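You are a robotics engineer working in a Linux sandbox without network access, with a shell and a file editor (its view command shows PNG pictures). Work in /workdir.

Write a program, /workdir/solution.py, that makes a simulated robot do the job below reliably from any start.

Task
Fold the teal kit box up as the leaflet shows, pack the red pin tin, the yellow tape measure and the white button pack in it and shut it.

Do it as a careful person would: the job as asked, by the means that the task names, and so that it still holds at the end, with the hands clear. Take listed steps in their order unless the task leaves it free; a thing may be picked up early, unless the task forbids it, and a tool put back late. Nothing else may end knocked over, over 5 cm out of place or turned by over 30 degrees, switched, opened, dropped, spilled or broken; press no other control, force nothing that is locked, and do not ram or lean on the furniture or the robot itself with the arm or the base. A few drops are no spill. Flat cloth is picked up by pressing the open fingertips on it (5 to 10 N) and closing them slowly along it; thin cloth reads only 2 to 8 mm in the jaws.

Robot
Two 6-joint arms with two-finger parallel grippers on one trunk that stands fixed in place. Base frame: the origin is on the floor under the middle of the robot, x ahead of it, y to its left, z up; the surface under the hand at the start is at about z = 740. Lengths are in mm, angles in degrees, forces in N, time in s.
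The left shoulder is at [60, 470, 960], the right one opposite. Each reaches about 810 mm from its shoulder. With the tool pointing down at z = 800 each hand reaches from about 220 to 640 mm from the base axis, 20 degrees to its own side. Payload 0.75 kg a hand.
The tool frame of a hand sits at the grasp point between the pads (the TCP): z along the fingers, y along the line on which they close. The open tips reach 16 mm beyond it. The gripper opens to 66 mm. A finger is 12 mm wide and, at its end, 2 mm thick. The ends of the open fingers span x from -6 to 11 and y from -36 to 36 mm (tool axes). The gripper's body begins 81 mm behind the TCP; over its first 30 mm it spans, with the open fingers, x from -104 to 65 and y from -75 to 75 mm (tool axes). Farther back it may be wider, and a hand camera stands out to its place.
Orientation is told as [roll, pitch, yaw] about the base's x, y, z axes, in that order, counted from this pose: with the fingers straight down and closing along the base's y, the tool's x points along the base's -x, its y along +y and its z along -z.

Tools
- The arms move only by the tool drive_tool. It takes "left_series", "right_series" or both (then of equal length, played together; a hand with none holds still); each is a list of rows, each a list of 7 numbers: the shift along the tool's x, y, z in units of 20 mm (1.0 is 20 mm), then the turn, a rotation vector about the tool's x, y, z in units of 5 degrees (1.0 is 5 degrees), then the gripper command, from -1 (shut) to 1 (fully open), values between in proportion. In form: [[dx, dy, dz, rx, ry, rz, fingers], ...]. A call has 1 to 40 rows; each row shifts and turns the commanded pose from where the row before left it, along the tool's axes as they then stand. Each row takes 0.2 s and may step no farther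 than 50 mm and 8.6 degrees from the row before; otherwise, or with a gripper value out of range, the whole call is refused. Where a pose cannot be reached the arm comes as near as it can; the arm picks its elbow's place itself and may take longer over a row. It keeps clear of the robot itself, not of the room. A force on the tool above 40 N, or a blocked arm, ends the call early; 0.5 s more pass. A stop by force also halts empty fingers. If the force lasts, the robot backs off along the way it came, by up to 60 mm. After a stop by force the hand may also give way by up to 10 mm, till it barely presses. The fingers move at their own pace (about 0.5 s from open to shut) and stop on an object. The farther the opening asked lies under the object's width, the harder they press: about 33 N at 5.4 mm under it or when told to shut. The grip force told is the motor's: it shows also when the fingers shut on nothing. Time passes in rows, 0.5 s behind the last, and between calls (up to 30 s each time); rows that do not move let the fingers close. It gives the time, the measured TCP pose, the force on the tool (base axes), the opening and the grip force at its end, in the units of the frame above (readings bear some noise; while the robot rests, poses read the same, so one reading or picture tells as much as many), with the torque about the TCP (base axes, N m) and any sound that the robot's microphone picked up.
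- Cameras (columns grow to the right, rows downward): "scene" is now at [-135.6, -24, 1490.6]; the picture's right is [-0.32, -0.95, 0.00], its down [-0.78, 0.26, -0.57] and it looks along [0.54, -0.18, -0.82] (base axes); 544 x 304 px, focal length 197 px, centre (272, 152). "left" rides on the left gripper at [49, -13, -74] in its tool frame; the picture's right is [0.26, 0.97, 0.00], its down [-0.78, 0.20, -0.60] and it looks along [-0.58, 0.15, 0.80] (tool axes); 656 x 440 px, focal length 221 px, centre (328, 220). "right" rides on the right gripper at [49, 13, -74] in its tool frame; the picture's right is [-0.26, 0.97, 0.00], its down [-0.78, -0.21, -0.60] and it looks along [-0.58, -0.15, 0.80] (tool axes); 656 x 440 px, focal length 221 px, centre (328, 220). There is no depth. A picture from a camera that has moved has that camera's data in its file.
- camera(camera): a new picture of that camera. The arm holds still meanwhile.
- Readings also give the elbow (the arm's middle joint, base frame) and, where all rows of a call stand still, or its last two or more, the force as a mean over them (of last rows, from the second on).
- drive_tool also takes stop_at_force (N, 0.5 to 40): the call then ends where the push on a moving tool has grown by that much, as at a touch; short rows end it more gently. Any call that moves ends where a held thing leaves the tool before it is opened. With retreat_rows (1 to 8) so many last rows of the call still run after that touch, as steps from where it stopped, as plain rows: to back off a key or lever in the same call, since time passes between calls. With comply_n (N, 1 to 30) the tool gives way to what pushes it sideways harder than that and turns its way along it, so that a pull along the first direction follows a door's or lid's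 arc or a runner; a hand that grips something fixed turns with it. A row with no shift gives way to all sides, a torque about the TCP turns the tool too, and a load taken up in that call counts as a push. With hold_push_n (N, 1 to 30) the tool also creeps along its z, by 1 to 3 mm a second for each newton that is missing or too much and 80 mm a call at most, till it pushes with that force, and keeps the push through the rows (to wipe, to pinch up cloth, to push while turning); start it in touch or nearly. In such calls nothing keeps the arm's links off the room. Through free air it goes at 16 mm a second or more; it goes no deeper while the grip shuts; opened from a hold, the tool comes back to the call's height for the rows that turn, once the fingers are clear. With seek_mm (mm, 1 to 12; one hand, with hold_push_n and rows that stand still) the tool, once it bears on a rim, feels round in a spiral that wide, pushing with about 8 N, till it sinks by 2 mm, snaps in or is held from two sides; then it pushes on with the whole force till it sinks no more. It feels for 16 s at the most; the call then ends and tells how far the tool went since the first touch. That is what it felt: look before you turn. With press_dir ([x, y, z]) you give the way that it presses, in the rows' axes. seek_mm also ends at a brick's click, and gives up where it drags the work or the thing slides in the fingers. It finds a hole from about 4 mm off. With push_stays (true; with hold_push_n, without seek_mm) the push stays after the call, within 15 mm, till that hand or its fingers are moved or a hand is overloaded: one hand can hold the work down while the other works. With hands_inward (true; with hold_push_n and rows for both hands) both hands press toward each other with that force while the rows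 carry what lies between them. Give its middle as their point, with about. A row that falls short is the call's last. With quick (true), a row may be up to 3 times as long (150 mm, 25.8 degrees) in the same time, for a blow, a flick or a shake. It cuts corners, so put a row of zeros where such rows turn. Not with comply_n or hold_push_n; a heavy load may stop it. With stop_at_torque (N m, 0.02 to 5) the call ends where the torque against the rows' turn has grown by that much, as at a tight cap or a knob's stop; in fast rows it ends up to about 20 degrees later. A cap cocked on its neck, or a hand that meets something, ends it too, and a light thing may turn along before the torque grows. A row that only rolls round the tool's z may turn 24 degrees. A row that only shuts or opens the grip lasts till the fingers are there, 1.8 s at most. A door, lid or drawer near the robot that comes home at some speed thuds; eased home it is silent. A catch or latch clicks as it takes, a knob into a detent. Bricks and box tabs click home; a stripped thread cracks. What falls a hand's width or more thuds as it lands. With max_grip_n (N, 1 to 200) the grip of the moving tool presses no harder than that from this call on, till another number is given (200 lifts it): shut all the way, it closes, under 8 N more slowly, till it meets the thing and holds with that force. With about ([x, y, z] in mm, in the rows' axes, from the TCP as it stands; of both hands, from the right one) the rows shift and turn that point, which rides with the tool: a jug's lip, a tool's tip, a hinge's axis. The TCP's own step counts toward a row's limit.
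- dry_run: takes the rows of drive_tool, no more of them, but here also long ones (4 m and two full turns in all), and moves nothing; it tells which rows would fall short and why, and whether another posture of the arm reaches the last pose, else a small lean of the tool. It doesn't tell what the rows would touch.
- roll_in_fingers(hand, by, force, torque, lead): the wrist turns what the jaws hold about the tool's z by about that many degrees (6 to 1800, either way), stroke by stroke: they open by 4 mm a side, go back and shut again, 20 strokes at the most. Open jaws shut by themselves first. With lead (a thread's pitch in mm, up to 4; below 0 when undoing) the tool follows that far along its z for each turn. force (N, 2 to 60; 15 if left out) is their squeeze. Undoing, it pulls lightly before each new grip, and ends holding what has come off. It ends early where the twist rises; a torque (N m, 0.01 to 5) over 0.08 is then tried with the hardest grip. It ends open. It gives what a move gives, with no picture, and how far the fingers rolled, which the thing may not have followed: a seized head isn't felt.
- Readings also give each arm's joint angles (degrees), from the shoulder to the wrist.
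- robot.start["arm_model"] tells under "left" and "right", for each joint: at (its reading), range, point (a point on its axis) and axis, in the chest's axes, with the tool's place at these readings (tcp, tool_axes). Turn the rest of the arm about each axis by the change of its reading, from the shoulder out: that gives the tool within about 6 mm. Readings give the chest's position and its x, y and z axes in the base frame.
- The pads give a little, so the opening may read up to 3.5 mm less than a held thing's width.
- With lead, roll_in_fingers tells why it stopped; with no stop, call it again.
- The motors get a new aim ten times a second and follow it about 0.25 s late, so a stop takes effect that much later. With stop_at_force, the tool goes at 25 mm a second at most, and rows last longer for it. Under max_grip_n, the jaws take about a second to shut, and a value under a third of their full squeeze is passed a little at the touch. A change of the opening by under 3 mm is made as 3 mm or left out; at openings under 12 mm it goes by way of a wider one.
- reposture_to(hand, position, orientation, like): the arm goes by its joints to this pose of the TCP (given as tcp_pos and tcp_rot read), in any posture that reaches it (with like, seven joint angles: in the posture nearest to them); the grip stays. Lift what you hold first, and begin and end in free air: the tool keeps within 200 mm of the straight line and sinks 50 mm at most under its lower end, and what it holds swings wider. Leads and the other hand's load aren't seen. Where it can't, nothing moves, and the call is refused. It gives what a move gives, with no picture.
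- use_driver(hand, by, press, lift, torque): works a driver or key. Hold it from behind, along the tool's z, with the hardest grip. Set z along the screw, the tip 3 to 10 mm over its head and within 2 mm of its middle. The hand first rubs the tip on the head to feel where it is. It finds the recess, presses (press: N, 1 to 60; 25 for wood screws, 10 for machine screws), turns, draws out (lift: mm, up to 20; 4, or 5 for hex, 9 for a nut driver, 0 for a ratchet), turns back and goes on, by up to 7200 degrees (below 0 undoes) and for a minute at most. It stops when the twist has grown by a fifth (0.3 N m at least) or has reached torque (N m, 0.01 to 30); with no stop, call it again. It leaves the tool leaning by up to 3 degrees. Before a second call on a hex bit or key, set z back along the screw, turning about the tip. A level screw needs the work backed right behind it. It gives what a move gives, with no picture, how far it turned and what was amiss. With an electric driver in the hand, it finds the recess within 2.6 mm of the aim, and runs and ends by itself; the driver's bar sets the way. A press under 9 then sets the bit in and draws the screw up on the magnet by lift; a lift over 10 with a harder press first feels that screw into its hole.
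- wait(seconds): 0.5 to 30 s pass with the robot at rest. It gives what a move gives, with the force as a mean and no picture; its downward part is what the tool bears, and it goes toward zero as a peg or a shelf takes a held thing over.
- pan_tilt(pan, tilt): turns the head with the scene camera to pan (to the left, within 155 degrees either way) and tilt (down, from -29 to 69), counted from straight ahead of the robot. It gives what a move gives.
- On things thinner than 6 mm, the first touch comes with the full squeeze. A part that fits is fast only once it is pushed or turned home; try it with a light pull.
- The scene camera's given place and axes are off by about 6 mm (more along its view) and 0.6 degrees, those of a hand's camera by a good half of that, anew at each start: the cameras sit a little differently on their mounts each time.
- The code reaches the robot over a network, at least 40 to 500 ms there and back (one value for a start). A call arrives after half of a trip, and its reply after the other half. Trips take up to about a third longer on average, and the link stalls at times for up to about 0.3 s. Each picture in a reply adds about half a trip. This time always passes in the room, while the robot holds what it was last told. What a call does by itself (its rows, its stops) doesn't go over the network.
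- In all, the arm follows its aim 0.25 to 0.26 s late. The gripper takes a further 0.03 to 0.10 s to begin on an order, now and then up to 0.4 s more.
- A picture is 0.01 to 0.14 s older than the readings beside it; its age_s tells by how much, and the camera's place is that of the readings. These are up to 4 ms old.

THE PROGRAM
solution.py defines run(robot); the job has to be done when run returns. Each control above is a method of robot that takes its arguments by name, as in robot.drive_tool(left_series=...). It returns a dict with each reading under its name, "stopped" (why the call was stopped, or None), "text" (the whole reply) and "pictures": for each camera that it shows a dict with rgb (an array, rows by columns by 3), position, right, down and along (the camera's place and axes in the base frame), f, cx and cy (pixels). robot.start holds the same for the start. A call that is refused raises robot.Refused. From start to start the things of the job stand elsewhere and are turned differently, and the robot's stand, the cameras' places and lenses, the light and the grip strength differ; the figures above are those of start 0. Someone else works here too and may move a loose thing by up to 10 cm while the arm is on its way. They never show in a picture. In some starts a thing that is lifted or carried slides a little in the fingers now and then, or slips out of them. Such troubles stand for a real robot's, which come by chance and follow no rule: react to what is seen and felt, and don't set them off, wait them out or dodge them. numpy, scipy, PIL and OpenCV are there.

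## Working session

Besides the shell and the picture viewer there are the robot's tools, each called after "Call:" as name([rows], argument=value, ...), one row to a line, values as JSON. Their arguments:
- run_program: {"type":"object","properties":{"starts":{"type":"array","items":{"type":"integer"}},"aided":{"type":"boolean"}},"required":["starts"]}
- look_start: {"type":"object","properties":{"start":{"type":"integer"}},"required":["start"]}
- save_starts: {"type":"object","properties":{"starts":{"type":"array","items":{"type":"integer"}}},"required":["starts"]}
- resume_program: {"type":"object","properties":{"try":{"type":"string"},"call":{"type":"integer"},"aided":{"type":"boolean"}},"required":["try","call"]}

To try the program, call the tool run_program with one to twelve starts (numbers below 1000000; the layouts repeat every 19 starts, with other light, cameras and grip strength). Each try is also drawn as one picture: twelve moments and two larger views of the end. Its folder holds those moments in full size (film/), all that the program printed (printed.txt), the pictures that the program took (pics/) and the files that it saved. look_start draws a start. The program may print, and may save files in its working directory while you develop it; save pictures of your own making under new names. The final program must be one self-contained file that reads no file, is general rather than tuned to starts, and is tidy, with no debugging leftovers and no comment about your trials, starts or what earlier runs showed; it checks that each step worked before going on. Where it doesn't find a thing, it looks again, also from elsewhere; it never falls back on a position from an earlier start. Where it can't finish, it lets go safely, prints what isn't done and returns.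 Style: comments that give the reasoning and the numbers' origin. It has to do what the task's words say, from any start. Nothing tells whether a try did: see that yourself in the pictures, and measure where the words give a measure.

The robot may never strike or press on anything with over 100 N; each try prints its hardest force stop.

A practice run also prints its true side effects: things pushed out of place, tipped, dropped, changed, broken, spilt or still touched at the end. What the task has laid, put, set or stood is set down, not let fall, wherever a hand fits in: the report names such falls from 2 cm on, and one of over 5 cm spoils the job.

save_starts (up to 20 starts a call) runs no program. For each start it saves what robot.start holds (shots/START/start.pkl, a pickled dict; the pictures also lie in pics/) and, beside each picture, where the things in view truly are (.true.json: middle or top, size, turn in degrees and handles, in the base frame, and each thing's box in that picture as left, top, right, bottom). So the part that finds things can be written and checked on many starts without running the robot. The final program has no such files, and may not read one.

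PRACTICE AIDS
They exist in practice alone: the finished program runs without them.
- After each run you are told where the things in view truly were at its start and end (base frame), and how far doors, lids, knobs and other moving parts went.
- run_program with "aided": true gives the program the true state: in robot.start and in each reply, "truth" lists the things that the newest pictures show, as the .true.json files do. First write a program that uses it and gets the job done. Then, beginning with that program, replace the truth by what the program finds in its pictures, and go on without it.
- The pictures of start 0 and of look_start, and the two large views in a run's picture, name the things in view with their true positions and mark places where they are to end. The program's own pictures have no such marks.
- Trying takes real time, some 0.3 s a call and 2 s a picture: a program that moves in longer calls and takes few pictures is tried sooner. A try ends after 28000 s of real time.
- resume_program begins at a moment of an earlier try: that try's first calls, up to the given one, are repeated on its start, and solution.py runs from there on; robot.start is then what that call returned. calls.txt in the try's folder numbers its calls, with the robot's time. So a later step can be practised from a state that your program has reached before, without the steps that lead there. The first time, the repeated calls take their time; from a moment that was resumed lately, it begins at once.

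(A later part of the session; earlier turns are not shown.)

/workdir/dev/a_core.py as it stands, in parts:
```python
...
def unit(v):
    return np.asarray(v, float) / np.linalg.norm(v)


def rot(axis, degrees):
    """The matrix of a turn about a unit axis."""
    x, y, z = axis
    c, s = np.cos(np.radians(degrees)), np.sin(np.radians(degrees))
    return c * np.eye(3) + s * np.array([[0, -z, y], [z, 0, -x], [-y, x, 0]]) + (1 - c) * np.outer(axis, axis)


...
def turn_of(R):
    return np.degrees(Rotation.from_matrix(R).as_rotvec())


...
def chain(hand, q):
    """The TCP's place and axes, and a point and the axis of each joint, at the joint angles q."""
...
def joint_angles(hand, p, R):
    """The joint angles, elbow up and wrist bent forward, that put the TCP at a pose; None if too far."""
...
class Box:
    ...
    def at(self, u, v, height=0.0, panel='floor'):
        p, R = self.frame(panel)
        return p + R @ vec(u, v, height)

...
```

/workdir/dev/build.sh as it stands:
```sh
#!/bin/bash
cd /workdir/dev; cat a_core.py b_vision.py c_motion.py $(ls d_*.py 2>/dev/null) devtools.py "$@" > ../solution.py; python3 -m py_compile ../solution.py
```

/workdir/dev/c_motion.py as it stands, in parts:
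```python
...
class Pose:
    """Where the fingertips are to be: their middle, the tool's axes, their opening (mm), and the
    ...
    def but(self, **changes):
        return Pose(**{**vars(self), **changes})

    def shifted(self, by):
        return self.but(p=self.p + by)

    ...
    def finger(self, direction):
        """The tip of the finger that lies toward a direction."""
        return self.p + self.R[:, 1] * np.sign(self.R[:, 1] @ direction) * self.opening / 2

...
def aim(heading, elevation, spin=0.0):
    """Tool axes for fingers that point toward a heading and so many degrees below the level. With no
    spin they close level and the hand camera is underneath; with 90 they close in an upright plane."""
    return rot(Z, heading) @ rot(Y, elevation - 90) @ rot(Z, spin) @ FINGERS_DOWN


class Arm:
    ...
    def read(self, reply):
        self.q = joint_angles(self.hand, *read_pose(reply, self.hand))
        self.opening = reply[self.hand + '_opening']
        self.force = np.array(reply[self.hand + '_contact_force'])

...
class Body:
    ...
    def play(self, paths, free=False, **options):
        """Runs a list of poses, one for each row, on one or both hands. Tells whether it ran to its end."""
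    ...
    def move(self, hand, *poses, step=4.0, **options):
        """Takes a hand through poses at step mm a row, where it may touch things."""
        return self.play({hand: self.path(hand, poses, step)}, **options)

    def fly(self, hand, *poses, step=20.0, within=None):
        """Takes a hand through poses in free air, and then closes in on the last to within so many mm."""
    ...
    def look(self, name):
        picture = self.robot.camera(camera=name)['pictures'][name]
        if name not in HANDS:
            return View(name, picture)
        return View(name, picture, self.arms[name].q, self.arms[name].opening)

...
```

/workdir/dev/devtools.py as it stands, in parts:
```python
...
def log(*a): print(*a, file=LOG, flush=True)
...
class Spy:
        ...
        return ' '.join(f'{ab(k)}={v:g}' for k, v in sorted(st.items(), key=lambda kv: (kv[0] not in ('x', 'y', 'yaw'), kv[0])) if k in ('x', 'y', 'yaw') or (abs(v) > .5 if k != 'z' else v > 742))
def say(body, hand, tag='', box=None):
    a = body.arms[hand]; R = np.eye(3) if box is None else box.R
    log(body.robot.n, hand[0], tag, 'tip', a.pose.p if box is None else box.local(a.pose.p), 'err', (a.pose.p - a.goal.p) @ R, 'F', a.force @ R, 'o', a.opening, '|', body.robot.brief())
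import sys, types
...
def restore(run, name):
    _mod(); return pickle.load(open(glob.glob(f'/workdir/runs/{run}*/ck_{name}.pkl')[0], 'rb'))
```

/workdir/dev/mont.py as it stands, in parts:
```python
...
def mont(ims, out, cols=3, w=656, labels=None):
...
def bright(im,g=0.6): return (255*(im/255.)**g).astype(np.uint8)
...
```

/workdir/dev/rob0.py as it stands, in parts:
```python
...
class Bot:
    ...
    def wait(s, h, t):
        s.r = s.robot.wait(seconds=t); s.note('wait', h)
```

Call:
resume_program(try="008_start16", call=20, aided=true)

```text
start 16: the program ran to its end; ended at 89 s after 30 calls; force stops 0; side effects: none; picture: runs/009_start16/film.png
truly, at the start (base frame, mm): teal kit box middle [385.0, 117.0, 741.0], turned -4.0 degrees; red pin tin middle [295.0, -157.0, 759.0], turned -118.0 degrees; teal kit box inside top [385.0, 119.0, 743.0], turned -4.0 degrees; yellow tape measure middle [372.0, -203.0, 758.0], turned -141.0 degrees; white button pack middle [449.0, -249.0, 759.0], turned -125.0 degrees; teal kit box left side middle [270.0, 126.0, 741.0], turned to 0.0 degrees (shut 90.0, open 0.0); teal kit box left front ear middle [263.0, 24.0, 741.0], turned to -0.0 degrees (shut 90.0, open 0.0); teal kit box left back ear middle [278.0, 227.0, 741.0], turned to 0.0 degrees (shut 90.0, open 0.0); teal kit box front wall middle [377.0, 15.0, 741.0], turned to -0.0 degrees (shut 90.0, open 0.0); notions board middle [372.0, -203.0, 744.0], turned -121.0 degrees; teal kit box inner wall middle [373.0, -42.0, 741.0], turned to -0.0 degrees (shut 90.0, open 0.0); teal kit box wall top middle [375.0, -14.0, 741.0], turned to -0.0 degrees (shut 90.0, open 0.0); teal kit box back wall middle [393.0, 219.0, 741.0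], turned to -0.0 degrees (shut 90.0, open 0.0); teal kit box left lid wing middle [296.0, 327.0, 741.0], turned to 0.0 degrees (shut 90.0, open 0.0); teal kit box right side middle [499.0, 108.0, 741.0], turned to 0.0 degrees (shut 90.0, open 0.0); teal kit box lid middle [400.0, 316.0, 741.0], turned to 0.0 degrees (shut 90.0, open 0.0)
truly, at the end (base frame, mm): teal kit box middle [381.0, 117.0, 742.0], turned -5.0 degrees; red pin tin middle [295.0, -157.0, 759.0], turned -118.0 degrees; teal kit box inside top [382.0, 119.0, 743.0], turned -5.0 degrees; yellow tape measure middle [372.0, -203.0, 758.0], turned -141.0 degrees; white button pack middle [449.0, -249.0, 759.0], turned -125.0 degrees; teal kit box right side middle [496.0, 108.0, 742.0], turned to 1.2 degrees (shut 90.0, open 0.0); teal kit box right back ear middle [504.0, 209.0, 742.0], turned to 0.0 degrees (shut 90.0, open 0.0); teal kit box right front ear middle [487.0, 6.0, 742.0], turned to 0.0 degrees (shut 90.0, open 0.0); box leaflet middle [632.0, 147.0, 873.0], turned -92.0 degrees; teal kit box back wall middle [390.0, 219.0, 742.0], turned to -0.0 degrees (shut 90.0, open 0.0); teal kit box front wall middle [373.0, 15.0, 742.0], turned to 0.0 degrees (shut 90.0, open 0.0); teal kit box wall top middle [371.0, -13.0, 742.0], turned to 0.0 degrees (shut 90.0, open 0.0); teal kit box inner wall middle [368.0, -42.0, 742.0], turned to 0.0 degrees (shut 90.0, open 0.0); teal kit box right lid wing middle [502.0, 310.0, 742.0], turned to 0.0 degrees (shut 90.0, open 0.0); teal kit box left side middle [267.0, 127.0, 742.0], turned to 0.0 degrees (shut 90.0, open 0.0); teal kit box lid middle [398.0, 316.0, 741.0], turned to 0.0 degrees (shut 90.0, open 0.0)
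truly, parts that move: teal kit box left side turns from 90 (shut) to 0 (open) degrees: 0 at the start, 0 to 0 on the way, 0 at the end; teal kit box left front ear turns from 90 (shut) to 0 (open) degrees: -0 at the start, -0 to -0 on the way, -0 at the end; teal kit box left back ear turns from 90 (shut) to 0 (open) degrees: 0 at the start, 0 to 0 on the way, 0 at the end; teal kit box front wall turns from 90 (shut) to 0 (open) degrees: -0 at the start, -0 to -0 on the way, 0 at the end; teal kit box inner wall turns from 90 (shut) to 0 (open) degrees: -0 at the start, -0 to -0 on the way, 0 at the end; teal kit box wall top turns from 90 (shut) to 0 (open) degrees: -0 at the start, -0 to -0 on the way, 0 at the end; teal kit box back wall turns from 90 (shut) to 0 (open) degrees: -0 at the start, -0 to -0 on the way, -0 at the end; teal kit box left lid wing turns from 90 (shut) to 0 (open) degrees: 0 at the start, 0 to 0 on the way, 0 at the end
```

```bash
cd /workdir/dev; ./lg | tail -62
```

```text
/workdir/runs/009_start16
25 l tip [113.1 0.8 16.4] err [0.1 0.8 0.] F [5.6 -4.4 -2.8] o 66.0 | x=385 y=117 yaw=-4
27 l down tip [112.5 0.8 5.1] err [-0.5 0.8 3.7] F [-7.8 3.1 4.1] o 65.8 | x=385 y=117 yaw=-4
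 tau [1.05, -0.64, 1.55, 0.21, 1.62, 0.06] dq [-0.11, -0.04, 0.7, -0.23, -1.06, -0.54] grip 0.0
28 l press tip [112.3 1.4 3.] err [-0.7 1.4 1.6] F [-4.3 2.1 8.9] o 65.6 | x=385 y=117 yaw=-4
 tau [0.33, -4.29, -1.22, 0.25, 0.58, 0.05] dq [-0.17, 0.55, 1.15, -1.03, -0.68, -0.06] grip 0.2
29 l close tip [110.3 2. 2.8] err [1.8 2. 1.4] F [9.7 -5.8 1.9] o 59.6 | x=386 y=117 yaw=-4
 tau [-0.6, -3.17, -4.11, 0.38, -2.09, 0.13] dq [0.27, -0.69, 0.96, -0.88, 0.03, -0.01] grip 0.0
31 l 5 tip [109.4 2.8 5.] err [-0.5 2.8 0.8] F [7.9 -5.1 1.1] o 56.5 | x=384 y=118 yaw=-4 far=1.2
 tau [-0.3, -2.29, -3.36, 0.32, -1.67, 0.1] dq [0.35, -0.74, 0.96, -1.11, -0.48, 0.42] grip 0.1
32 l 10 tip [109.2 3.2 7.1] err [-0.4 3.2 0.7] F [8.4 -3.7 -0.1] o 56.4 | x=384 y=118 yaw=-4 far=1.2
 tau [-1.01, -1.59, -3.05, -0.02, -1.63, 0.01] dq [0.46, -0.67, 0.8, -1.18, -0.2, 0.49] grip 0.0
35 l 15 tip [109. 2.8 9.1] err [-0.2 2.8 0.6] F [7.2 -3.1 1.6] o 56.5 | x=384 y=118 yaw=-4 far=1.2
 tau [-0.91, -2.16, -3.04, -0.02, -1.35, 0.03] dq [0.44, -0.86, 1.25, -0.86, -0.6, 0.72] grip 0.0
36 l 20 tip [107.8 3.2 11.7] err [-0.8 3.2 1.] F [8.1 -3.7 1.4] o 56.3 | x=383 y=118 yaw=-4 far=1.2
 tau [-0.96, -2.38, -3.58, -0.14, -1.66, -0.03] dq [0.42, -0.57, 0.74, -0.66, -0.04, 0.34] grip 0.0
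37 l 25 tip [107.2 3.1 13.6] err [-0.6 3.1 0.8] F [6.3 -3.5 1.7] o 56.4 | x=383 y=118 yaw=-4 far=1.2
 tau [-0.41, -2.07, -2.97, -0.06, -1.2, -0.04] dq [0.54, -0.74, 1.22, -1.18, -0.63, 1.16] grip 0.1
40 l 30 tip [105.9 3.1 15.2] err [-0.8 3.1 0.5] F [6.7 -4.4 0.9] o 53.1 | x=384 y=118 yaw=-4 far=1.2
 tau [-0.23, -1.89, -3.18, -0.08, -1.36, -0.01] dq [0.49, -0.6, 0.74, -1.12, 0.2, 0.73] grip 0.0
41 l 35 tip [105. 3.2 16.8] err [-0.6 3.2 0.2] F [5.7 -3.1 0.6] o 53.1 | x=384 y=118 yaw=-4 far=1.2
 tau [-0.5, -1.31, -2.4, -0.15, -0.83, -0.03] dq [0.43, -0.76, 1.32, -1.79, -0.75, 1.42] grip 0.1
42 l 40 tip [103.8 2.9 19.3] err [-0.4 2.9 0.9] F [5.2 -3.1 -1.4] o 53.0 | x=384 y=118 yaw=-4 far=1.2
 tau [-0.35, -0.23, -1.73, -0.14, -0.46, -0.04] dq [0.41, -0.6, 1.01, -3.13, -0.29, 2.95] grip 0.1
43 l 45 tip [103. 2.4 21.] err [0.3 2.4 0.9] F [3.8 -2.3 -2.] o 53.2 | x=385 y=117 yaw=-4 far=1.2
 tau [-0.3, 0.42, -0.91, -0.07, 0.02, -0.02] dq [0.54, -0.61, 0.87, -2.1, 0.28, 1.64] grip 0.0
46 l open tip [105. 1.1 24.8] err [2.3 1.1 4.7] F [-3.2 5.7 9.2] o 65.3 | x=383 y=117 yaw=-5 far=1.2
47 l up tip [101.6 1.4 71.7] err [-1.1 1.4 1.7] F [0.3 0.7 -3.9] o 65.9 | x=381 y=117 yaw=-5 far=1.2
50 l wait tip [101.6 1.4 71.7] err [-1.1 1.4 1.7] F [0.3 0.7 -3.9] o 65.9 | x=381 y=117 yaw=-5 far=1.2
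```

```bash
cd /workdir/dev; cat mont.py; ls ../runs/009*/pics | head -40; ls ../runs/009*/film
```

```text
import cv2, numpy as np, sys, glob
def mont(ims, out, cols=3, w=656, labels=None):
    L=[]
    for i,im in enumerate(ims):
        h=int(round(w*440/656)); c=np.zeros((h,w,3),np.uint8); s=min(w/im.shape[1],h/im.shape[0])
        r=cv2.resize(im,None,fx=s,fy=s,interpolation=cv2.INTER_AREA if s<1 else cv2.INTER_CUBIC)[:h,:w]; c[:r.shape[0],:r.shape[1]]=r
        if labels: cv2.putText(c,str(labels[i]),(4,16),0,0.55,(0,0,0),3); cv2.putText(c,str(labels[i]),(4,16),0,0.55,(0,255,255),1)
        L.append(c)
    while len(L)%cols: L.append(np.zeros_like(L[0]))
    cv2.imwrite(out,np.vstack([np.hstack(L[i:i+cols]) for i in range(0,len(L),cols)]))
def bright(im,g=0.6): return (255*(im/255.)**g).astype(np.uint8)
if __name__=='__main__':
    run=sorted(glob.glob(f'/workdir/runs/{sys.argv[1]}*'))[0]
    fs=sorted(glob.glob(run+'/pics/*.png'))[3:]
    sl=eval('np.s_['+sys.argv[2]+']') if len(sys.argv)>2 else np.s_[:]
    fs=fs[sl] if isinstance(sl,slice) else [fs[i] for i in np.atleast_1d(sl)]
    cols=int(sys.argv[3]) if len(sys.argv)>3 else 3; w=int(sys.argv[4]) if len(sys.argv)>4 else 544
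    ims=[cv2.imread(f) for f in fs]
    ims=[bright(im if 'scene' in f else cv2.rotate(im,cv2.ROTATE_180),0.75) for im,f in zip(ims,fs)]
    mont(ims,'/workdir/v/m.png',cols,w,[f.split('/')[-1][:-4] for f in fs]); print(len(fs))
027_scene.json
027_scene.png
034_scene.json
034_scene.png
038_left.json
038_left.png
042_left.json
042_left.png
043_scene.json
043_scene.png
047_left.json
047_left.png
048_scene.json
048_scene.png
054_left.json
054_left.png
055_scene.json
055_scene.png
058_left.json
058_left.png
059_scene.json
059_scene.png
00_0s.png
01_15s.png
02_24s.png
03_41s.png
04_51s.png
05_56s.png
06_60s.png
07_68s.png
08_73s.png
09_79s.png
10_84s.png
11_89s.png
```

View /workdir/runs/009_start16/film.png

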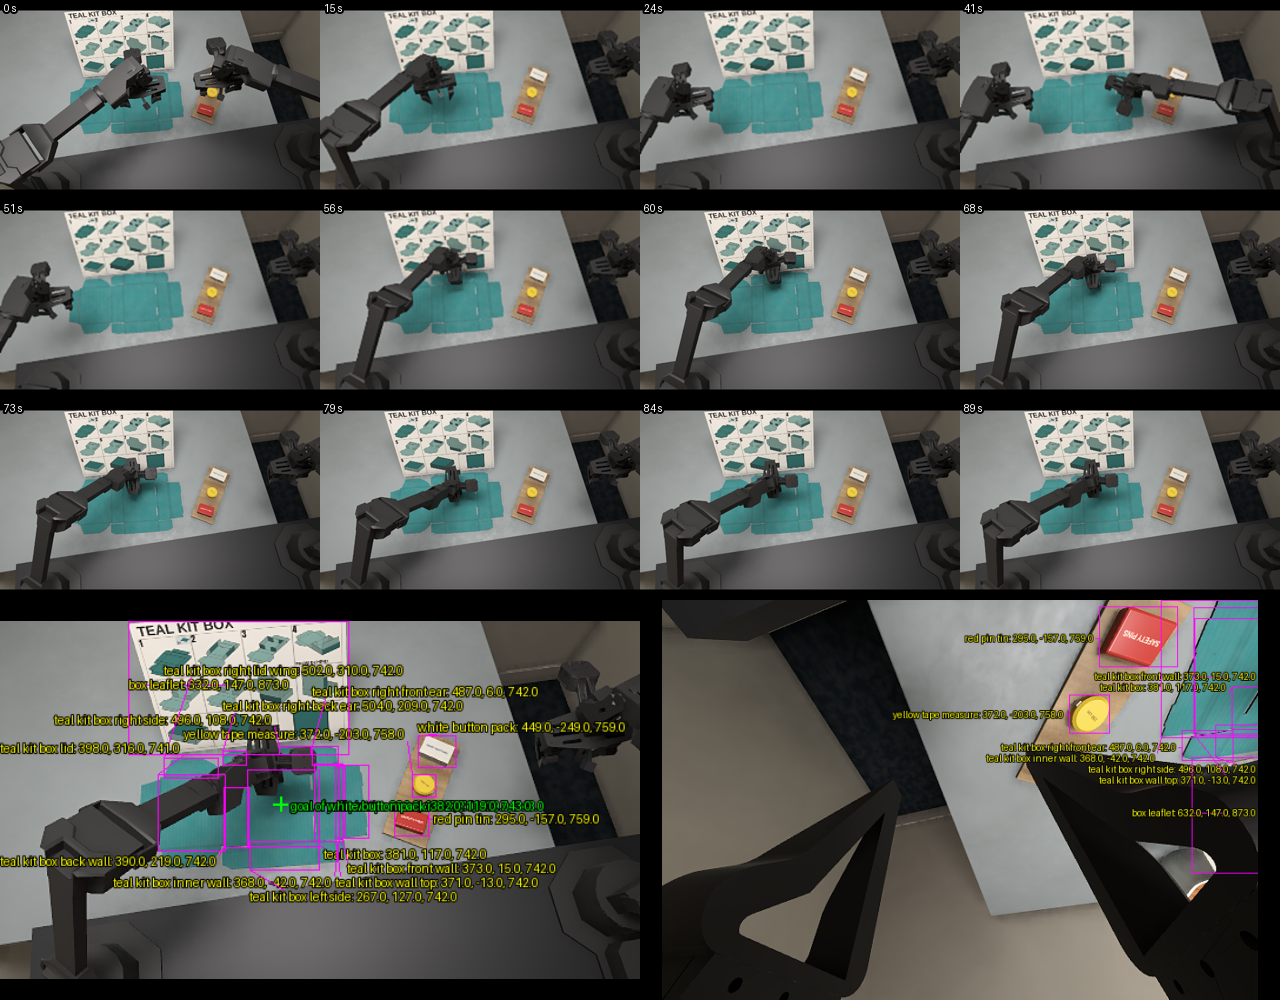

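```bash
cd /workdir/dev; python3 - <<'E'
import cv2,numpy as np
from mont import *
fs=['038','042','047','054']
ims=[bright(cv2.rotate(cv2.imread(f'/workdir/runs/009_start16/pics/{f}_left.png'),cv2.ROTATE_180),0.7)[130:350,150:480] for f in fs]
mont(ims,'/workdir/v/m.png',2,660,fs)
E
```

```text
(no output)
```

View /workdir/v/m.png

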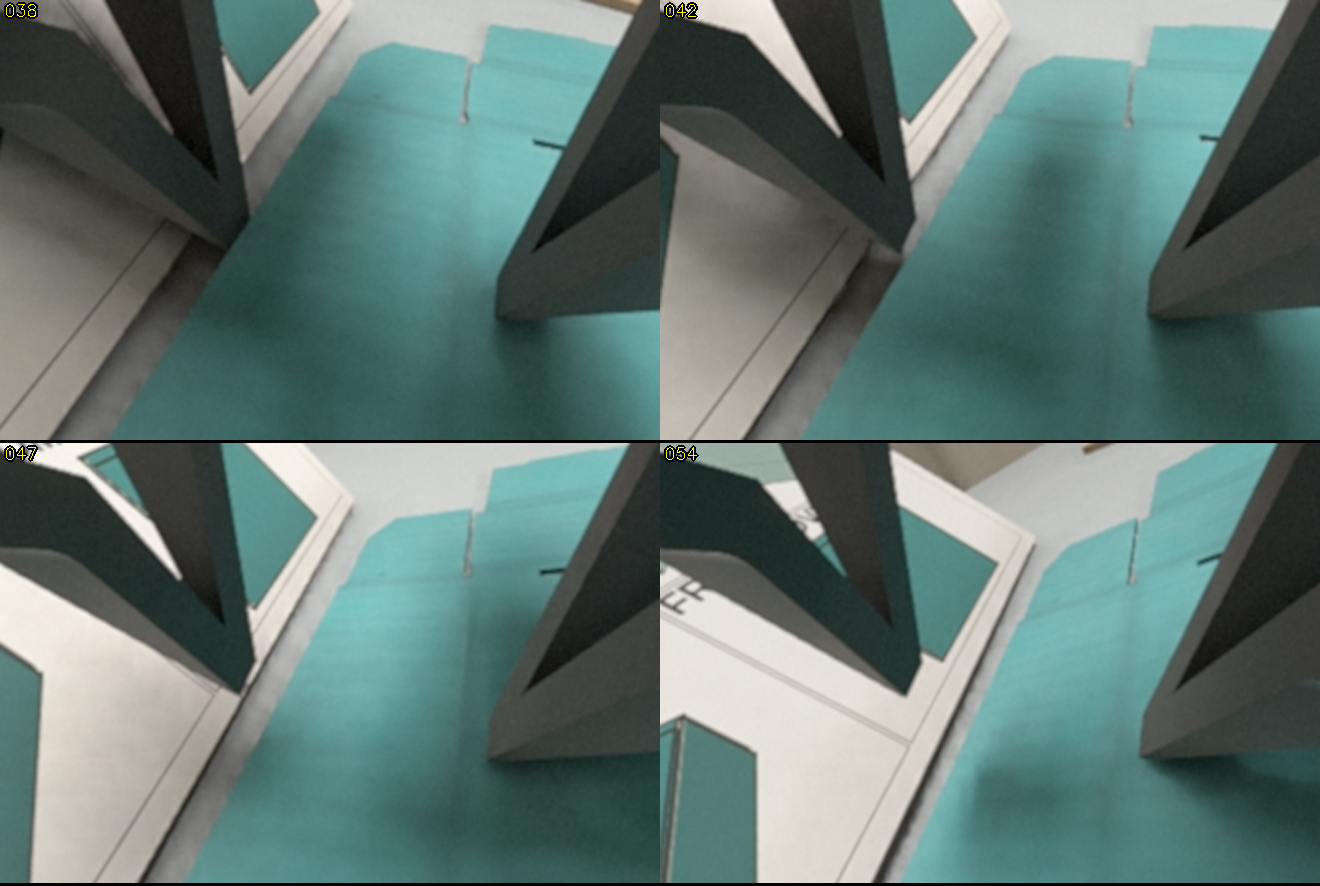

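```bash
cd /workdir/dev; cat > e2.py <<'E'
def taus(body, h):
    a = body.arms[h]; p, R, js = chain(h, a.q); T = np.array(body.reply[h + '_wrist_torque'])
    tau = np.array([ax @ (np.cross(p - pt, a.force) / 1000 + T) for pt, ax in js])
    log('    tau', tau.round(2).tolist(), 'dq', (joint_angles(h, *a.command) - a.q).round(2).tolist(), 'grip', body.reply[h + '_gripper_force'], 'q5', a.q[4].round())
def run(robot):
    n, (body, box) = restore('008', 'survey'); body.robot = Spy(robot, n)
    h = 'left'; a = body.arms[h]
    U, V = box.R[:, 0], box.R[:, 1]
    R0 = aim(box['yaw'] - 90, 90)
    pose = Pose(box.at(-111, 0, 1.4), rot(V, -3.5) @ R0, 66)
    body.fly(h, pose.shifted(150 * Z), pose.shifted(15 * Z), within=1); say(body, h, '', box); body.look('scene')
    pose = pose.but(push=(0, 0, -8)); body.move(h, pose, step=3); say(body, h, 'press', box); taus(body, h)
    inner = pose.finger(U)
    pose = pose.but(opening=40).shifted(2 * U)
    body.play({h: [pose] * 6}, max_grip_n=4); say(body, h, 'close', box); taus(body, h); body.look(h)
    for k in range(1, 10):
        th = 5 * k
        edge = box.but({'near': th}).at(-140, 0, 1.0, 'near'); d = edge - inner
        lean = np.degrees(np.arctan2(d @ Z, -d @ U))
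        p = Pose(inner + unit(d) * a.opening / 2, rot(V, lean) @ R0, 40, (0, 0, -8))
        body.move(h, p); say(body, h, th, box); taus(body, h)
        if k in (2, 5, 9): body.look(h); body.look('scene')
    p = p.but(opening=66); body.move(h, p); say(body, h, 'open', box)
    body.move(h, p.but(push=(0, 0, 0)).shifted(50 * Z)); say(body, h, 'up', box); body.look(h); body.look('scene')
    body.robot.wait(seconds=5); say(body, h, 'wait', box)
E
./build.sh e2.py
```

```text
(no output)
```

Call:
resume_program(try="008_start16", call=20, aided=true)

```text
start 16: the program ran to its end; ended at 91 s after 29 calls; force stops 0; side effects: none; picture: runs/010_start16/film.png
truly, at the start (base frame, mm): teal kit box middle [385.0, 117.0, 741.0], turned -4.0 degrees; red pin tin middle [295.0, -157.0, 759.0], turned -118.0 degrees; teal kit box inside top [385.0, 119.0, 743.0], turned -4.0 degrees; yellow tape measure middle [372.0, -203.0, 758.0], turned -141.0 degrees; white button pack middle [449.0, -249.0, 759.0], turned -125.0 degrees; teal kit box left side middle [270.0, 126.0, 741.0], turned to 0.0 degrees (shut 90.0, open 0.0); teal kit box left front ear middle [263.0, 24.0, 741.0], turned to -0.0 degrees (shut 90.0, open 0.0); teal kit box left back ear middle [278.0, 227.0, 741.0], turned to 0.0 degrees (shut 90.0, open 0.0); teal kit box front wall middle [377.0, 15.0, 741.0], turned to -0.0 degrees (shut 90.0, open 0.0); notions board middle [372.0, -203.0, 744.0], turned -121.0 degrees; teal kit box inner wall middle [373.0, -42.0, 741.0], turned to -0.0 degrees (shut 90.0, open 0.0); teal kit box wall top middle [375.0, -14.0, 741.0], turned to -0.0 degrees (shut 90.0, open 0.0); teal kit box back wall middle [393.0, 219.0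, 741.0], turned to -0.0 degrees (shut 90.0, open 0.0); teal kit box left lid wing middle [296.0, 327.0, 741.0], turned to 0.0 degrees (shut 90.0, open 0.0); teal kit box right side middle [499.0, 108.0, 741.0], turned to 0.0 degrees (shut 90.0, open 0.0); teal kit box lid middle [400.0, 316.0, 741.0], turned to 0.0 degrees (shut 90.0, open 0.0)
truly, at the end (base frame, mm): teal kit box middle [395.0, 110.0, 742.0], turned -5.0 degrees; red pin tin middle [295.0, -157.0, 759.0], turned -118.0 degrees; teal kit box inside top [395.0, 112.0, 743.0], turned -5.0 degrees; yellow tape measure middle [372.0, -203.0, 758.0], turned -141.0 degrees; white button pack middle [449.0, -249.0, 759.0], turned -125.0 degrees; teal kit box left side middle [281.0, 120.0, 742.0], turned to 0.1 degrees (shut 90.0, open 0.0); teal kit box left front ear middle [273.0, 18.0, 742.0], turned to 0.1 degrees (shut 90.0, open 0.0); teal kit box left back ear middle [289.0, 221.0, 742.0], turned to 0.1 degrees (shut 90.0, open 0.0); teal kit box front wall middle [387.0, 9.0, 742.0], turned to 0.1 degrees (shut 90.0, open 0.0); teal kit box back wall middle [404.0, 212.0, 742.0], turned to -0.0 degrees (shut 90.0, open 0.0); teal kit box wall top middle [385.0, -20.0, 742.0], turned to 0.0 degrees (shut 90.0, open 0.0); teal kit box inner wall middle [382.0, -49.0, 742.0], turned to 0.0 degrees (shut 90.0, open 0.0); teal kit box left lid wing middle [308.0, 321.0, 742.0], turned to 0.0 degrees (shut 90.0, open 0.0); teal kit box right side middle [510.0, 101.0, 742.0], turned to 0.1 degrees (shut 90.0, open 0.0); teal kit box lid middle [411.0, 309.0, 742.0], turned to 0.0 degrees (shut 90.0, open 0.0); teal kit box right front ear middle [501.0, -1.0, 742.0], turned to 0.0 degrees (shut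 90.0, open 0.0)
truly, parts that move: teal kit box left side turns from 90 (shut) to 0 (open) degrees: 0 at the start, 0 to 13.4 on the way, 0.1 at the end; teal kit box left front ear turns from 90 (shut) to 0 (open) degrees: -0 at the start, -0 to 0.1 on the way, 0.1 at the end; teal kit box left back ear turns from 90 (shut) to 0 (open) degrees: 0 at the start, 0 to 0.1 on the way, 0.1 at the end; teal kit box front wall turns from 90 (shut) to 0 (open) degrees: -0 at the start, -0 to 0.1 on the way, 0.1 at the end; teal kit box inner wall turns from 90 (shut) to 0 (open) degrees: -0 at the start, -0 to -0 on the way, 0 at the end; teal kit box wall top turns from 90 (shut) to 0 (open) degrees: -0 at the start, -0 to -0 on the way, 0 at the end; teal kit box back wall turns from 90 (shut) to 0 (open) degrees: -0 at the start, -0 to -0 on the way, -0 at the end; teal kit box left lid wing turns from 90 (shut) to 0 (open) degrees: 0 at the start, 0 to 0 on the way, 0 at the end
```

```bash
cd /workdir/dev; ./lg | tail -62
```

```text
/workdir/runs/010_start16
25 l tip [-110.2 -1.1 17.6] err [0.8 -1.1 1.2] F [-1. 1.2 -2.7] o 66.0 | x=385 y=117 yaw=-4
27 l press tip [-113.8 3. 2.] err [-2.8 3. 0.6] F [0.6 0.1 17.7] o 66.0 | x=385 y=117 yaw=-4
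 tau [-0.03, -6.69, -3.09, -0.02, 0.36, -0.22] dq [-0.17, 1.32, 0.74, 0.02, -0.61, 0.33] grip 0.2 q5 38.0
28 l close tip [-112.8 2. 1.5] err [-3.8 2. 0.1] F [-6.1 5.7 14.4] o 56.0 | x=384 y=116 yaw=-5
 tau [0.55, -4.16, 0.66, 0.15, 1.61, 0.1] dq [-0.38, 1.14, 0.21, 0.03, -0.84, -0.2] grip 12.7 q5 39.0
30 l 5 tip [-111. 1. 4.2] err [-5. 1. -0.2] F [-7.4 5.5 14.6] o 56.0 | x=385 y=114 yaw=-5 near=5.6
 tau [1.03, -4.48, 0.55, 0.14, 1.57, 0.1] dq [-0.74, 1.17, 0.01, 0.23, -0.29, -0.75] grip 3.4 q5 43.0
31 l 10 tip [-110.3 0.8 6.1] err [-4.4 0.8 -0.3] F [-6.7 4.9 11.4] o 55.9 | x=386 y=113 yaw=-5 near=9.8
 tau [0.8, -3.35, 0.83, 0.31, 1.48, 0.26] dq [-0.79, 1.21, -0.09, 0.12, -0.13, -0.67] grip 2.4 q5 47.0
34 l 15 tip [-109.6 0.9 8.] err [-4. 0.9 -0.3] F [-7.3 5.1 13.1] o 55.8 | x=386 y=113 yaw=-5 near=13.4
 tau [1.04, -3.98, 0.74, 0.25, 1.73, 0.16] dq [-0.76, 1.17, -0.03, -0.16, -0.33, -0.5] grip 2.0 q5 52.0
35 l 20 tip [-104.9 1.2 8.1] err [0.1 1.2 -2.2] F [-3.8 3. 8.3] o 40.8 | x=384 y=113 yaw=-5
 tau [0.5, -2.61, 0.26, 0.18, 1.11, 0.02] dq [-0.44, 0.91, 0.13, -0.22, 0.1, 0.01] grip 0.1 q5 56.0
36 l 25 tip [-101.7 0.2 9.6] err [-4.2 0.2 -0.3] F [-8.1 5.1 14.5] o 39.7 | x=386 y=112 yaw=-5
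 tau [1.25, -4.31, 0.91, 0.57, 2.4, 0.17] dq [-0.91, 1.04, 0.21, -0.62, -0.87, -0.2] grip 0.1 q5 62.0
39 l 30 tip [-100.6 -0. 10.9] err [-4.3 -0. -0.2] F [-8.4 6.4 14.5] o 39.6 | x=386 y=112 yaw=-5
 tau [0.99, -4.06, 1.4, 0.46, 2.76, 0.2] dq [-1.06, 1.06, 0.25, -0.67, -1.03, -0.42] grip 0.1 q5 67.0
40 l 35 tip [-99.3 0. 12.1] err [-3.6 0. -0.3] F [-9.1 4.8 14.8] o 39.6 | x=387 y=112 yaw=-5
 tau [1.64, -4.33, 1.1, 0.79, 2.81, 0.16] dq [-1.18, 1.08, 0.31, -0.62, -1.09, -0.32] grip 0.0 q5 71.0
41 l 40 tip [-98.4 0.1 13.2] err [-3.4 0.1 -0.5] F [-9.7 5.7 15.5] o 39.3 | x=387 y=111 yaw=-5
 tau [1.59, -4.34, 1.44, 0.78, 3.24, 0.18] dq [-1.18, 1.17, 0.17, -0.88, -1.04, -0.12] grip 0.1 q5 76.0
42 l 45 tip [-97.1 -0.1 14.7] err [-3.1 -0.1 -0.1] F [-10.1 6.6 16.1] o 39.1 | x=387 y=111 yaw=-5
 tau [1.58, -4.46, 1.61, 0.66, 3.56, 0.04] dq [-1.32, 1.18, 0.35, -0.89, -1.31, -0.43] grip 0.1 q5 81.0
45 l open tip [-99.6 -1.7 21.3] err [-5.6 -1.7 6.5] F [-8.1 3.4 26.2] o 62.4 | x=393 y=110 yaw=-5
46 l up tip [-95.2 0.1 62.1] err [-1.2 0.1 -2.7] F [-0.2 -1.2 -3.2] o 65.7 | x=395 y=110 yaw=-5
49 l wait tip [-95.2 0.1 62.1] err [-1.2 0.1 -2.7] F [-0.2 -1.2 -3.2] o 65.7 | x=395 y=110 yaw=-5
```

```bash
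cd /workdir/dev; cat > e2.py <<'E'
def taus(body, h):
    log('     grip', body.reply[h + '_gripper_force'], 'lean', turn_of(body.arms[h].pose.R @ body.arms[h].goal.R.T))
def run(robot):
    n, (body, box) = restore('008', 'survey'); body.robot = Spy(robot, n)
    h = 'left'; a = body.arms[h]
    U, V = box.R[:, 0], box.R[:, 1]
    R0 = aim(box['yaw'] - 90, 90)
    pose = Pose(box.at(-111, 0, 1.4), rot(V, -3.5) @ R0, 66)
    body.fly(h, pose.shifted(150 * Z), pose.shifted(15 * Z), within=1); say(body, h, '', box); body.look('scene')
    P = (0, 0, -14)
    body.move(h, pose, step=3); pose = pose.but(push=P); body.move(h, pose, step=3); say(body, h, 'press', box); taus(body, h)
    inner = pose.finger(U)
    pose = pose.but(opening=40).shifted(2 * U)
    body.play({h: [pose] * 6}, max_grip_n=11); say(body, h, 'close', box); taus(body, h); body.look(h)
    inner = a.pose.finger(U); inner[2] = 743
    for th in (10, 20, 30, 40, 48):
        d = rot(V, th) @ -U
        p = Pose(inner + unit(d) * a.opening / 2, rot(V, th) @ R0, 40, P)
        body.move(h, p, step=8); say(body, h, th, box); taus(body, h)
    body.look(h); body.look('scene')
    p = p.but(opening=66, push=(0, 0, 0)).shifted(6 * d); body.move(h, p); say(body, h, 'open', box)
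    body.move(h, p.shifted(-50 * p.R[:, 2])); say(body, h, 'up', box); body.look(h); body.look('scene')
    body.robot.wait(seconds=10); say(body, h, 'wait', box)
E
./build.sh e2.py
```

```text
(no output)
```

Call:
resume_program(try="008_start16", call=20, aided=true)

```text
start 16: the program ran to its end; ended at 90 s after 22 calls; force stops 0; side effects: kit box is still touched; picture: runs/011_start16/film.png
truly, at the start (base frame, mm): teal kit box middle [385.0, 117.0, 741.0], turned -4.0 degrees; red pin tin middle [295.0, -157.0, 759.0], turned -118.0 degrees; teal kit box inside top [385.0, 119.0, 743.0], turned -4.0 degrees; yellow tape measure middle [372.0, -203.0, 758.0], turned -141.0 degrees; white button pack middle [449.0, -249.0, 759.0], turned -125.0 degrees; teal kit box left side middle [270.0, 126.0, 741.0], turned to 0.0 degrees (shut 90.0, open 0.0); teal kit box left front ear middle [263.0, 24.0, 741.0], turned to -0.0 degrees (shut 90.0, open 0.0); teal kit box left back ear middle [278.0, 227.0, 741.0], turned to 0.0 degrees (shut 90.0, open 0.0); teal kit box front wall middle [377.0, 15.0, 741.0], turned to -0.0 degrees (shut 90.0, open 0.0); notions board middle [372.0, -203.0, 744.0], turned -121.0 degrees; teal kit box inner wall middle [373.0, -42.0, 741.0], turned to -0.0 degrees (shut 90.0, open 0.0); teal kit box wall top middle [375.0, -14.0, 741.0], turned to -0.0 degrees (shut 90.0, open 0.0); teal kit box back wall middle [393.0, 219.0, 741.0], turned to -0.0 degrees (shut 90.0, open 0.0); teal kit box left lid wing middle [296.0, 327.0, 741.0], turned to 0.0 degrees (shut 90.0, open 0.0); teal kit box right side middle [499.0, 108.0, 741.0], turned to 0.0 degrees (shut 90.0, open 0.0); teal kit box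 lid middle [400.0, 316.0, 741.0], turned to 0.0 degrees (shut 90.0, open 0.0)
truly, at the end (base frame, mm): teal kit box middle [421.0, 117.0, 788.0], turned -2.0 degrees; red pin tin middle [295.0, -157.0, 759.0], turned -118.0 degrees; teal kit box inside top [421.0, 119.0, 789.0], turned -2.0 degrees; yellow tape measure middle [372.0, -203.0, 758.0], turned -141.0 degrees; white button pack middle [449.0, -249.0, 759.0], turned -125.0 degrees; teal kit box left side middle [308.0, 121.0, 778.0], turned to 22.6 degrees (shut 90.0, open 0.0); teal kit box left front ear middle [305.0, 18.0, 780.0], turned to 0.0 degrees (shut 90.0, open 0.0); teal kit box left back ear middle [312.0, 223.0, 776.0], turned to 0.0 degrees (shut 90.0, open 0.0); teal kit box front wall middle [418.0, 15.0, 790.0], turned to -0.0 degrees (shut 90.0, open 0.0); teal kit box back wall middle [425.0, 219.0, 785.0], turned to -2.9 degrees (shut 90.0, open 0.0); teal kit box wall top middle [417.0, -14.0, 790.0], turned to -0.0 degrees (shut 90.0, open 0.0); teal kit box inner wall middle [416.0, -42.0, 791.0], turned to -0.0 degrees (shut 90.0, open 0.0); teal kit box right side middle [534.0, 114.0, 808.0], turned to 0.0 degrees (shut 90.0, open 0.0); teal kit box left lid wing middle [327.0, 322.0, 758.0], turned to 0.5 degrees (shut 90.0, open 0.0); teal kit box lid middle [429.0, 316.0, 776.0], turned to -2.0 degrees (shut 90.0, open 0.0); teal kit box right front ear middle [530.0, 11.0, 810.0], turned to 0.0 degrees (shut 90.0, open 0.0)
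truly, parts that move: teal kit box left side turns from 90 (shut) to 0 (open) degrees: 0 at the start, 0 to 52 on the way, 22.6 at the end; teal kit box left front ear turns from 90 (shut) to 0 (open) degrees: -0 at the start, -0 to -0 on the way, 0 at the end; teal kit box left back ear turns from 90 (shut) to 0 (open) degrees: 0 at the start, 0 to 0 on the way, 0 at the end; teal kit box front wall turns from 90 (shut) to 0 (open) degrees: -0 at the start, -0 to -0 on the way, -0 at the end; teal kit box inner wall turns from 90 (shut) to 0 (open) degrees: -0 at the start, -0 to -0 on the way, -0 at the end; teal kit box wall top turns from 90 (shut) to 0 (open) degrees: -0 at the start, -0 to -0 on the way, -0 at the end; teal kit box back wall turns from 90 (shut) to 0 (open) degrees: -0 at the start, -2.9 to 0.7 on the way, -2.9 at the end; teal kit box left lid wing turns from 90 (shut) to 0 (open) degrees: 0 at the start, 0 to 0.5 on the way, 0.5 at the end
```

```bash
cd /workdir/dev; ./lg | tail -62
```

```text
/workdir/runs/011_start16
25 l tip [-110.2 -1.1 17.6] err [0.8 -1.1 1.2] F [-1. 1.2 -2.7] o 66.0 | x=385 y=117 yaw=-4
28 l press tip [-111.6 -0.4 2.] err [-0.6 -0.4 0.6] F [1.3 -1.3 21.2] o 65.7 | x=385 y=117 yaw=-4
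 grip 0.1 lean [-0.3 0.2 0.5]
29 l close tip [-112.1 -0.1 1.6] err [-3.1 -0.1 0.2] F [-3. 3.2 18.8] o 56.4 | x=385 y=117 yaw=-4
 grip 9.2 lean [0.2 0.7 0.5]
31 l 10 tip [-111.4 0.5 7.8] err [0.2 0.3 -0.1] F [-5. 2.1 16.4] o 55.8 | x=385 y=117 yaw=-5 near=13.9
 grip 8.9 lean [0.3 -0.3 -0.1]
32 l 20 tip [-109.2 0.8 12.] err [0.9 0.6 -0.5] F [-7.6 3.2 19.2] o 55.1 | x=385 y=116 yaw=-5 near=23.6
 grip 9.3 lean [0.5 -1.7 -1.]
33 l 30 tip [-106.7 1.2 16.2] err [1.1 1.1 -0.6] F [-8.7 3.6 22.2] o 54.1 | x=386 y=115 yaw=-5 near=33.9
 grip 9.9 lean [0.9 -2.2 -2.1]
34 l 40 tip [-103.7 1.5 19.6] err [0.9 1.4 -0.8] F [-11.1 3.9 26.] o 53.1 | x=386 y=115 yaw=-5 near=44.2
 grip 8.8 lean [1. -2.9 -2.7]
35 l 48 tip [-101.2 1.4 21.9] err [0.4 1.2 -0.9] F [-11.1 3.1 28.3] o 52.3 | x=386 y=115 yaw=-5 near=51.9
 grip 9.2 lean [1.4 -3.6 -3.6]
38 l open tip [-106.5 -2.1 29.] err [-0.8 -2.3 1.8] F [5.4 -3.6 -3.] o 66.0 | x=384 y=116 yaw=-3 back=0.7 near=22.6 tilt=1 z=744
39 l up tip [-70.3 -0.2 60.2] err [-1.8 -0.3 -0.5] F [-4.8 2.7 1.4] o 66.0 | x=420 y=117 yaw=-2 back=-2.6 lid=-1.3 near=22.6 tilt=6 z=782
42 l wait tip [-70.3 -0.2 60.2] err [-1.8 -0.3 -0.5] F [-4.8 2.7 1.4] o 66.0 | x=421 y=117 yaw=-2 back=-2.9 lid=-2 near=22.6 tilt=10 z=788
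```

```bash
cd /workdir/dev; python3 - <<'E'
import cv2,numpy as np,glob
from mont import *
fs=sorted(glob.glob('/workdir/runs/011*/pics/*.png'))[-4:]
ims=[bright(cv2.rotate(cv2.imread(f),cv2.ROTATE_180) if 'left' in f else cv2.imread(f),0.7) for f in fs]
mont(ims,'/workdir/v/m.png',2,656,[f[-13:] for f in fs])
E
```

```text
(no output)
```

View /workdir/v/m.png

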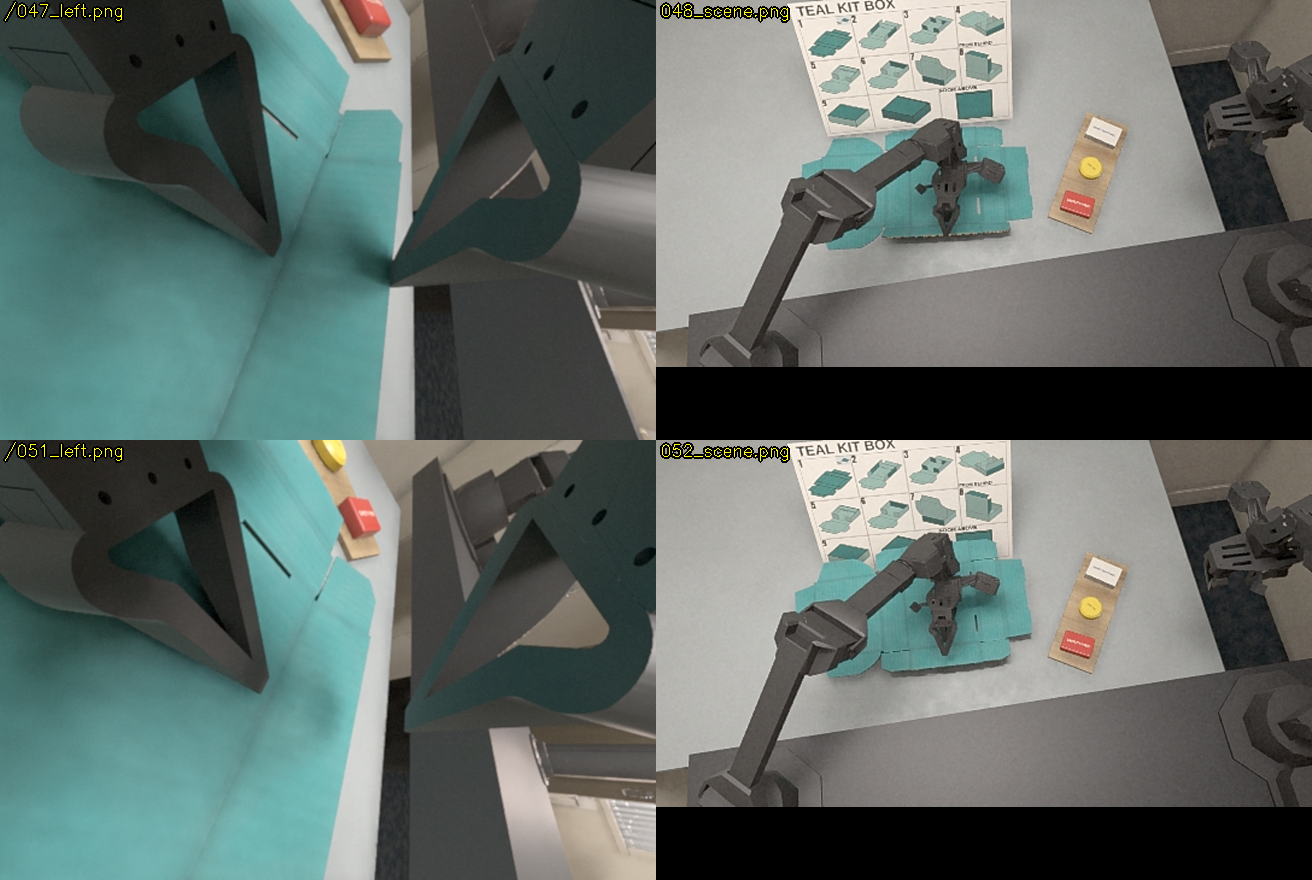

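```bash
cd /workdir/dev; python3 - <<'E'
s=open('devtools.py').read()
s=s.replace("def say(body, hand, tag='', box=None):\n","DATA = []\ndef say(body, hand, tag='', box=None):\n    a = body.arms[hand]; DATA.append((hand, a.q, joint_angles(hand, *a.command), a.force, np.array(body.reply[hand + '_wrist_torque']))); pickle.dump(DATA, open('data.pkl', 'wb'))\n")
s=s.replace("'o', a.opening, '|'","'o', a.opening, 'g', body.reply[hand + '_gripper_force'], '|'")
open('devtools.py','w').write(s)
E
cat > e2.py <<'E'
def run(robot):
    n, (body, box) = restore('008', 'survey'); body.robot = Spy(robot, n)
    h = 'left'; a = body.arms[h]
    U, V = box.R[:, 0], box.R[:, 1]
    R0 = aim(box['yaw'] - 90, 90)
    def at(inner, lean, opening, grip=None, press=0):
        return Pose(inner + rot(V, lean) @ -U * opening / 2, rot(V, lean) @ R0, opening if grip is None else grip, (0, 0, -press))
    inner = box.at(-79, 0, 3.2); P = 9
    pose = at(inner, -3.5, 66)
    body.fly(h, pose.shifted(150 * Z), pose.shifted(15 * Z), within=1); say(body, h, '', box); body.look('scene')
    body.move(h, pose, at(inner, -3.5, 66, None, P), step=3); say(body, h, 'press', box)
    for stroke, w in enumerate((57, 52)):
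        body.play({h: [at(inner, -3.5, w + 3, 30, P)] * 7}, max_grip_n=10); say(body, h, 'close', box)
        inner = a.pose.finger(U); inner[2] = 743.2; w = a.opening
        for th in (25, 50):
            body.move(h, at(inner, th, a.opening - 1, 30, P), step=8); say(body, h, th, box)
        body.move(h, at(inner, 22, a.opening + 1, 30, P), step=8); say(body, h, 'back', box)
        body.move(h, at(inner, 18, w + 3, None, 2), at(inner, -3.5, w + 3, None, 2), step=8); say(body, h, 'released', box)
    inner = box.at(-84, 0, 3.5)
    for o in (40, 30, 20, 10, 3):
        body.move(h, at(inner, 0, o, o - 3, 3), step=2); say(body, h, o, box)
    body.look(h)
    inner = box.at(-87.5, 0, 5)
    for hold in (1, 20):
        body.move(h, at(inner, 0, 3, 0, 3), step=4); body.robot.wait(seconds=hold); say(body, h, 'held', box)
        body.move(h, at(inner + 12 * U, 0, 66, None, 0), step=4); say(body, h, 'released', box)
    for lean in (15, 30, 45):
        body.move(h, at(inner, 0, 3, 0, 3), step=4)
        body.move(h, at(inner, lean, 3, 0, 3), step=6); say(body, h, lean, box)
        body.move(h, at(inner, lean - 25, 3, 0, 3), step=6)
        body.move(h, at(inner + 20 * U + 2 * Z, 0, 60, None, 0), step=4); say(body, h, 'released', box)
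    body.move(h, a.goal.shifted(80 * Z)); say(body, h, 'up', box); body.look(h); body.look('scene')
    body.robot.wait(seconds=30); say(body, h, 'wait', box)
E
./build.sh e2.py
```

```text
(no output)
```

Call:
resume_program(try="008_start16", call=20, aided=true)

```text
start 16: the program ran to its end; ended at 210 s after 45 calls; force stops 0; side effects: none; picture: runs/012_start16/film.png
truly, at the start (base frame, mm): teal kit box middle [385.0, 117.0, 741.0], turned -4.0 degrees; red pin tin middle [295.0, -157.0, 759.0], turned -118.0 degrees; teal kit box inside top [385.0, 119.0, 743.0], turned -4.0 degrees; yellow tape measure middle [372.0, -203.0, 758.0], turned -141.0 degrees; white button pack middle [449.0, -249.0, 759.0], turned -125.0 degrees; teal kit box left side middle [270.0, 126.0, 741.0], turned to 0.0 degrees (shut 90.0, open 0.0); teal kit box left front ear middle [263.0, 24.0, 741.0], turned to -0.0 degrees (shut 90.0, open 0.0); teal kit box left back ear middle [278.0, 227.0, 741.0], turned to 0.0 degrees (shut 90.0, open 0.0); teal kit box front wall middle [377.0, 15.0, 741.0], turned to -0.0 degrees (shut 90.0, open 0.0); notions board middle [372.0, -203.0, 744.0], turned -121.0 degrees; teal kit box inner wall middle [373.0, -42.0, 741.0], turned to -0.0 degrees (shut 90.0, open 0.0); teal kit box wall top middle [375.0, -14.0, 741.0], turned to -0.0 degrees (shut 90.0, open 0.0); teal kit box back wall middle [393.0, 219.0, 741.0], turned to -0.0 degrees (shut 90.0, open 0.0); teal kit box left lid wing middle [296.0, 327.0, 741.0], turned to 0.0 degrees (shut 90.0, open 0.0); teal kit box right side middle [499.0, 108.0, 741.0], turned to 0.0 degrees (shut 90.0, open 0.0); teal kit box lid middle [400.0, 316.0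, 741.0], turned to 0.0 degrees (shut 90.0, open 0.0)
truly, at the end (base frame, mm): teal kit box middle [411.0, 107.0, 742.0], turned -5.0 degrees; red pin tin middle [295.0, -157.0, 759.0], turned -118.0 degrees; teal kit box inside top [411.0, 109.0, 743.0], turned -5.0 degrees; yellow tape measure middle [372.0, -203.0, 758.0], turned -141.0 degrees; white button pack middle [449.0, -249.0, 759.0], turned -125.0 degrees; teal kit box left side middle [299.0, 116.0, 752.0], turned to 23.2 degrees (shut 90.0, open 0.0); teal kit box left back ear middle [307.0, 217.0, 752.0], turned to 0.0 degrees (shut 90.0, open 0.0); teal kit box left front ear middle [291.0, 14.0, 752.0], turned to -0.0 degrees (shut 90.0, open 0.0); teal kit box back wall middle [419.0, 209.0, 742.0], turned to -0.0 degrees (shut 90.0, open 0.0); teal kit box front wall middle [403.0, 5.0, 742.0], turned to 0.0 degrees (shut 90.0, open 0.0); teal kit box wall top middle [400.0, -24.0, 742.0], turned to 0.0 degrees (shut 90.0, open 0.0); teal kit box left lid wing middle [323.0, 317.0, 742.0], turned to 0.0 degrees (shut 90.0, open 0.0); teal kit box inner wall middle [398.0, -52.0, 742.0], turned to 0.0 degrees (shut 90.0, open 0.0); teal kit box lid middle [427.0, 306.0, 741.0], turned to 0.0 degrees (shut 90.0, open 0.0); teal kit box right side middle [525.0, 98.0, 742.0], turned to 0.0 degrees (shut 90.0, open 0.0); teal kit box right back ear middle [533.0, 199.0, 742.0], turned to 0.0 degrees (shut 90.0, open 0.0)
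truly, parts that move: teal kit box left side turns from 90 (shut) to 0 (open) degrees: 0 at the start, 0 to 64.5 on the way, 23.2 at the end; teal kit box left front ear turns from 90 (shut) to 0 (open) degrees: -0 at the start, -0 to -0 on the way, -0 at the end; teal kit box left back ear turns from 90 (shut) to 0 (open) degrees: 0 at the start, 0 to 0 on the way, 0 at the end; teal kit box front wall turns from 90 (shut) to 0 (open) degrees: -0 at the start, -0 to -0 on the way, 0 at the end; teal kit box inner wall turns from 90 (shut) to 0 (open) degrees: -0 at the start, -0 to -0 on the way, 0 at the end; teal kit box wall top turns from 90 (shut) to 0 (open) degrees: -0 at the start, -0 to -0 on the way, 0 at the end; teal kit box back wall turns from 90 (shut) to 0 (open) degrees: -0 at the start, -0 to -0 on the way, -0 at the end; teal kit box left lid wing turns from 90 (shut) to 0 (open) degrees: 0 at the start, 0 to 0 on the way, 0 at the end
```

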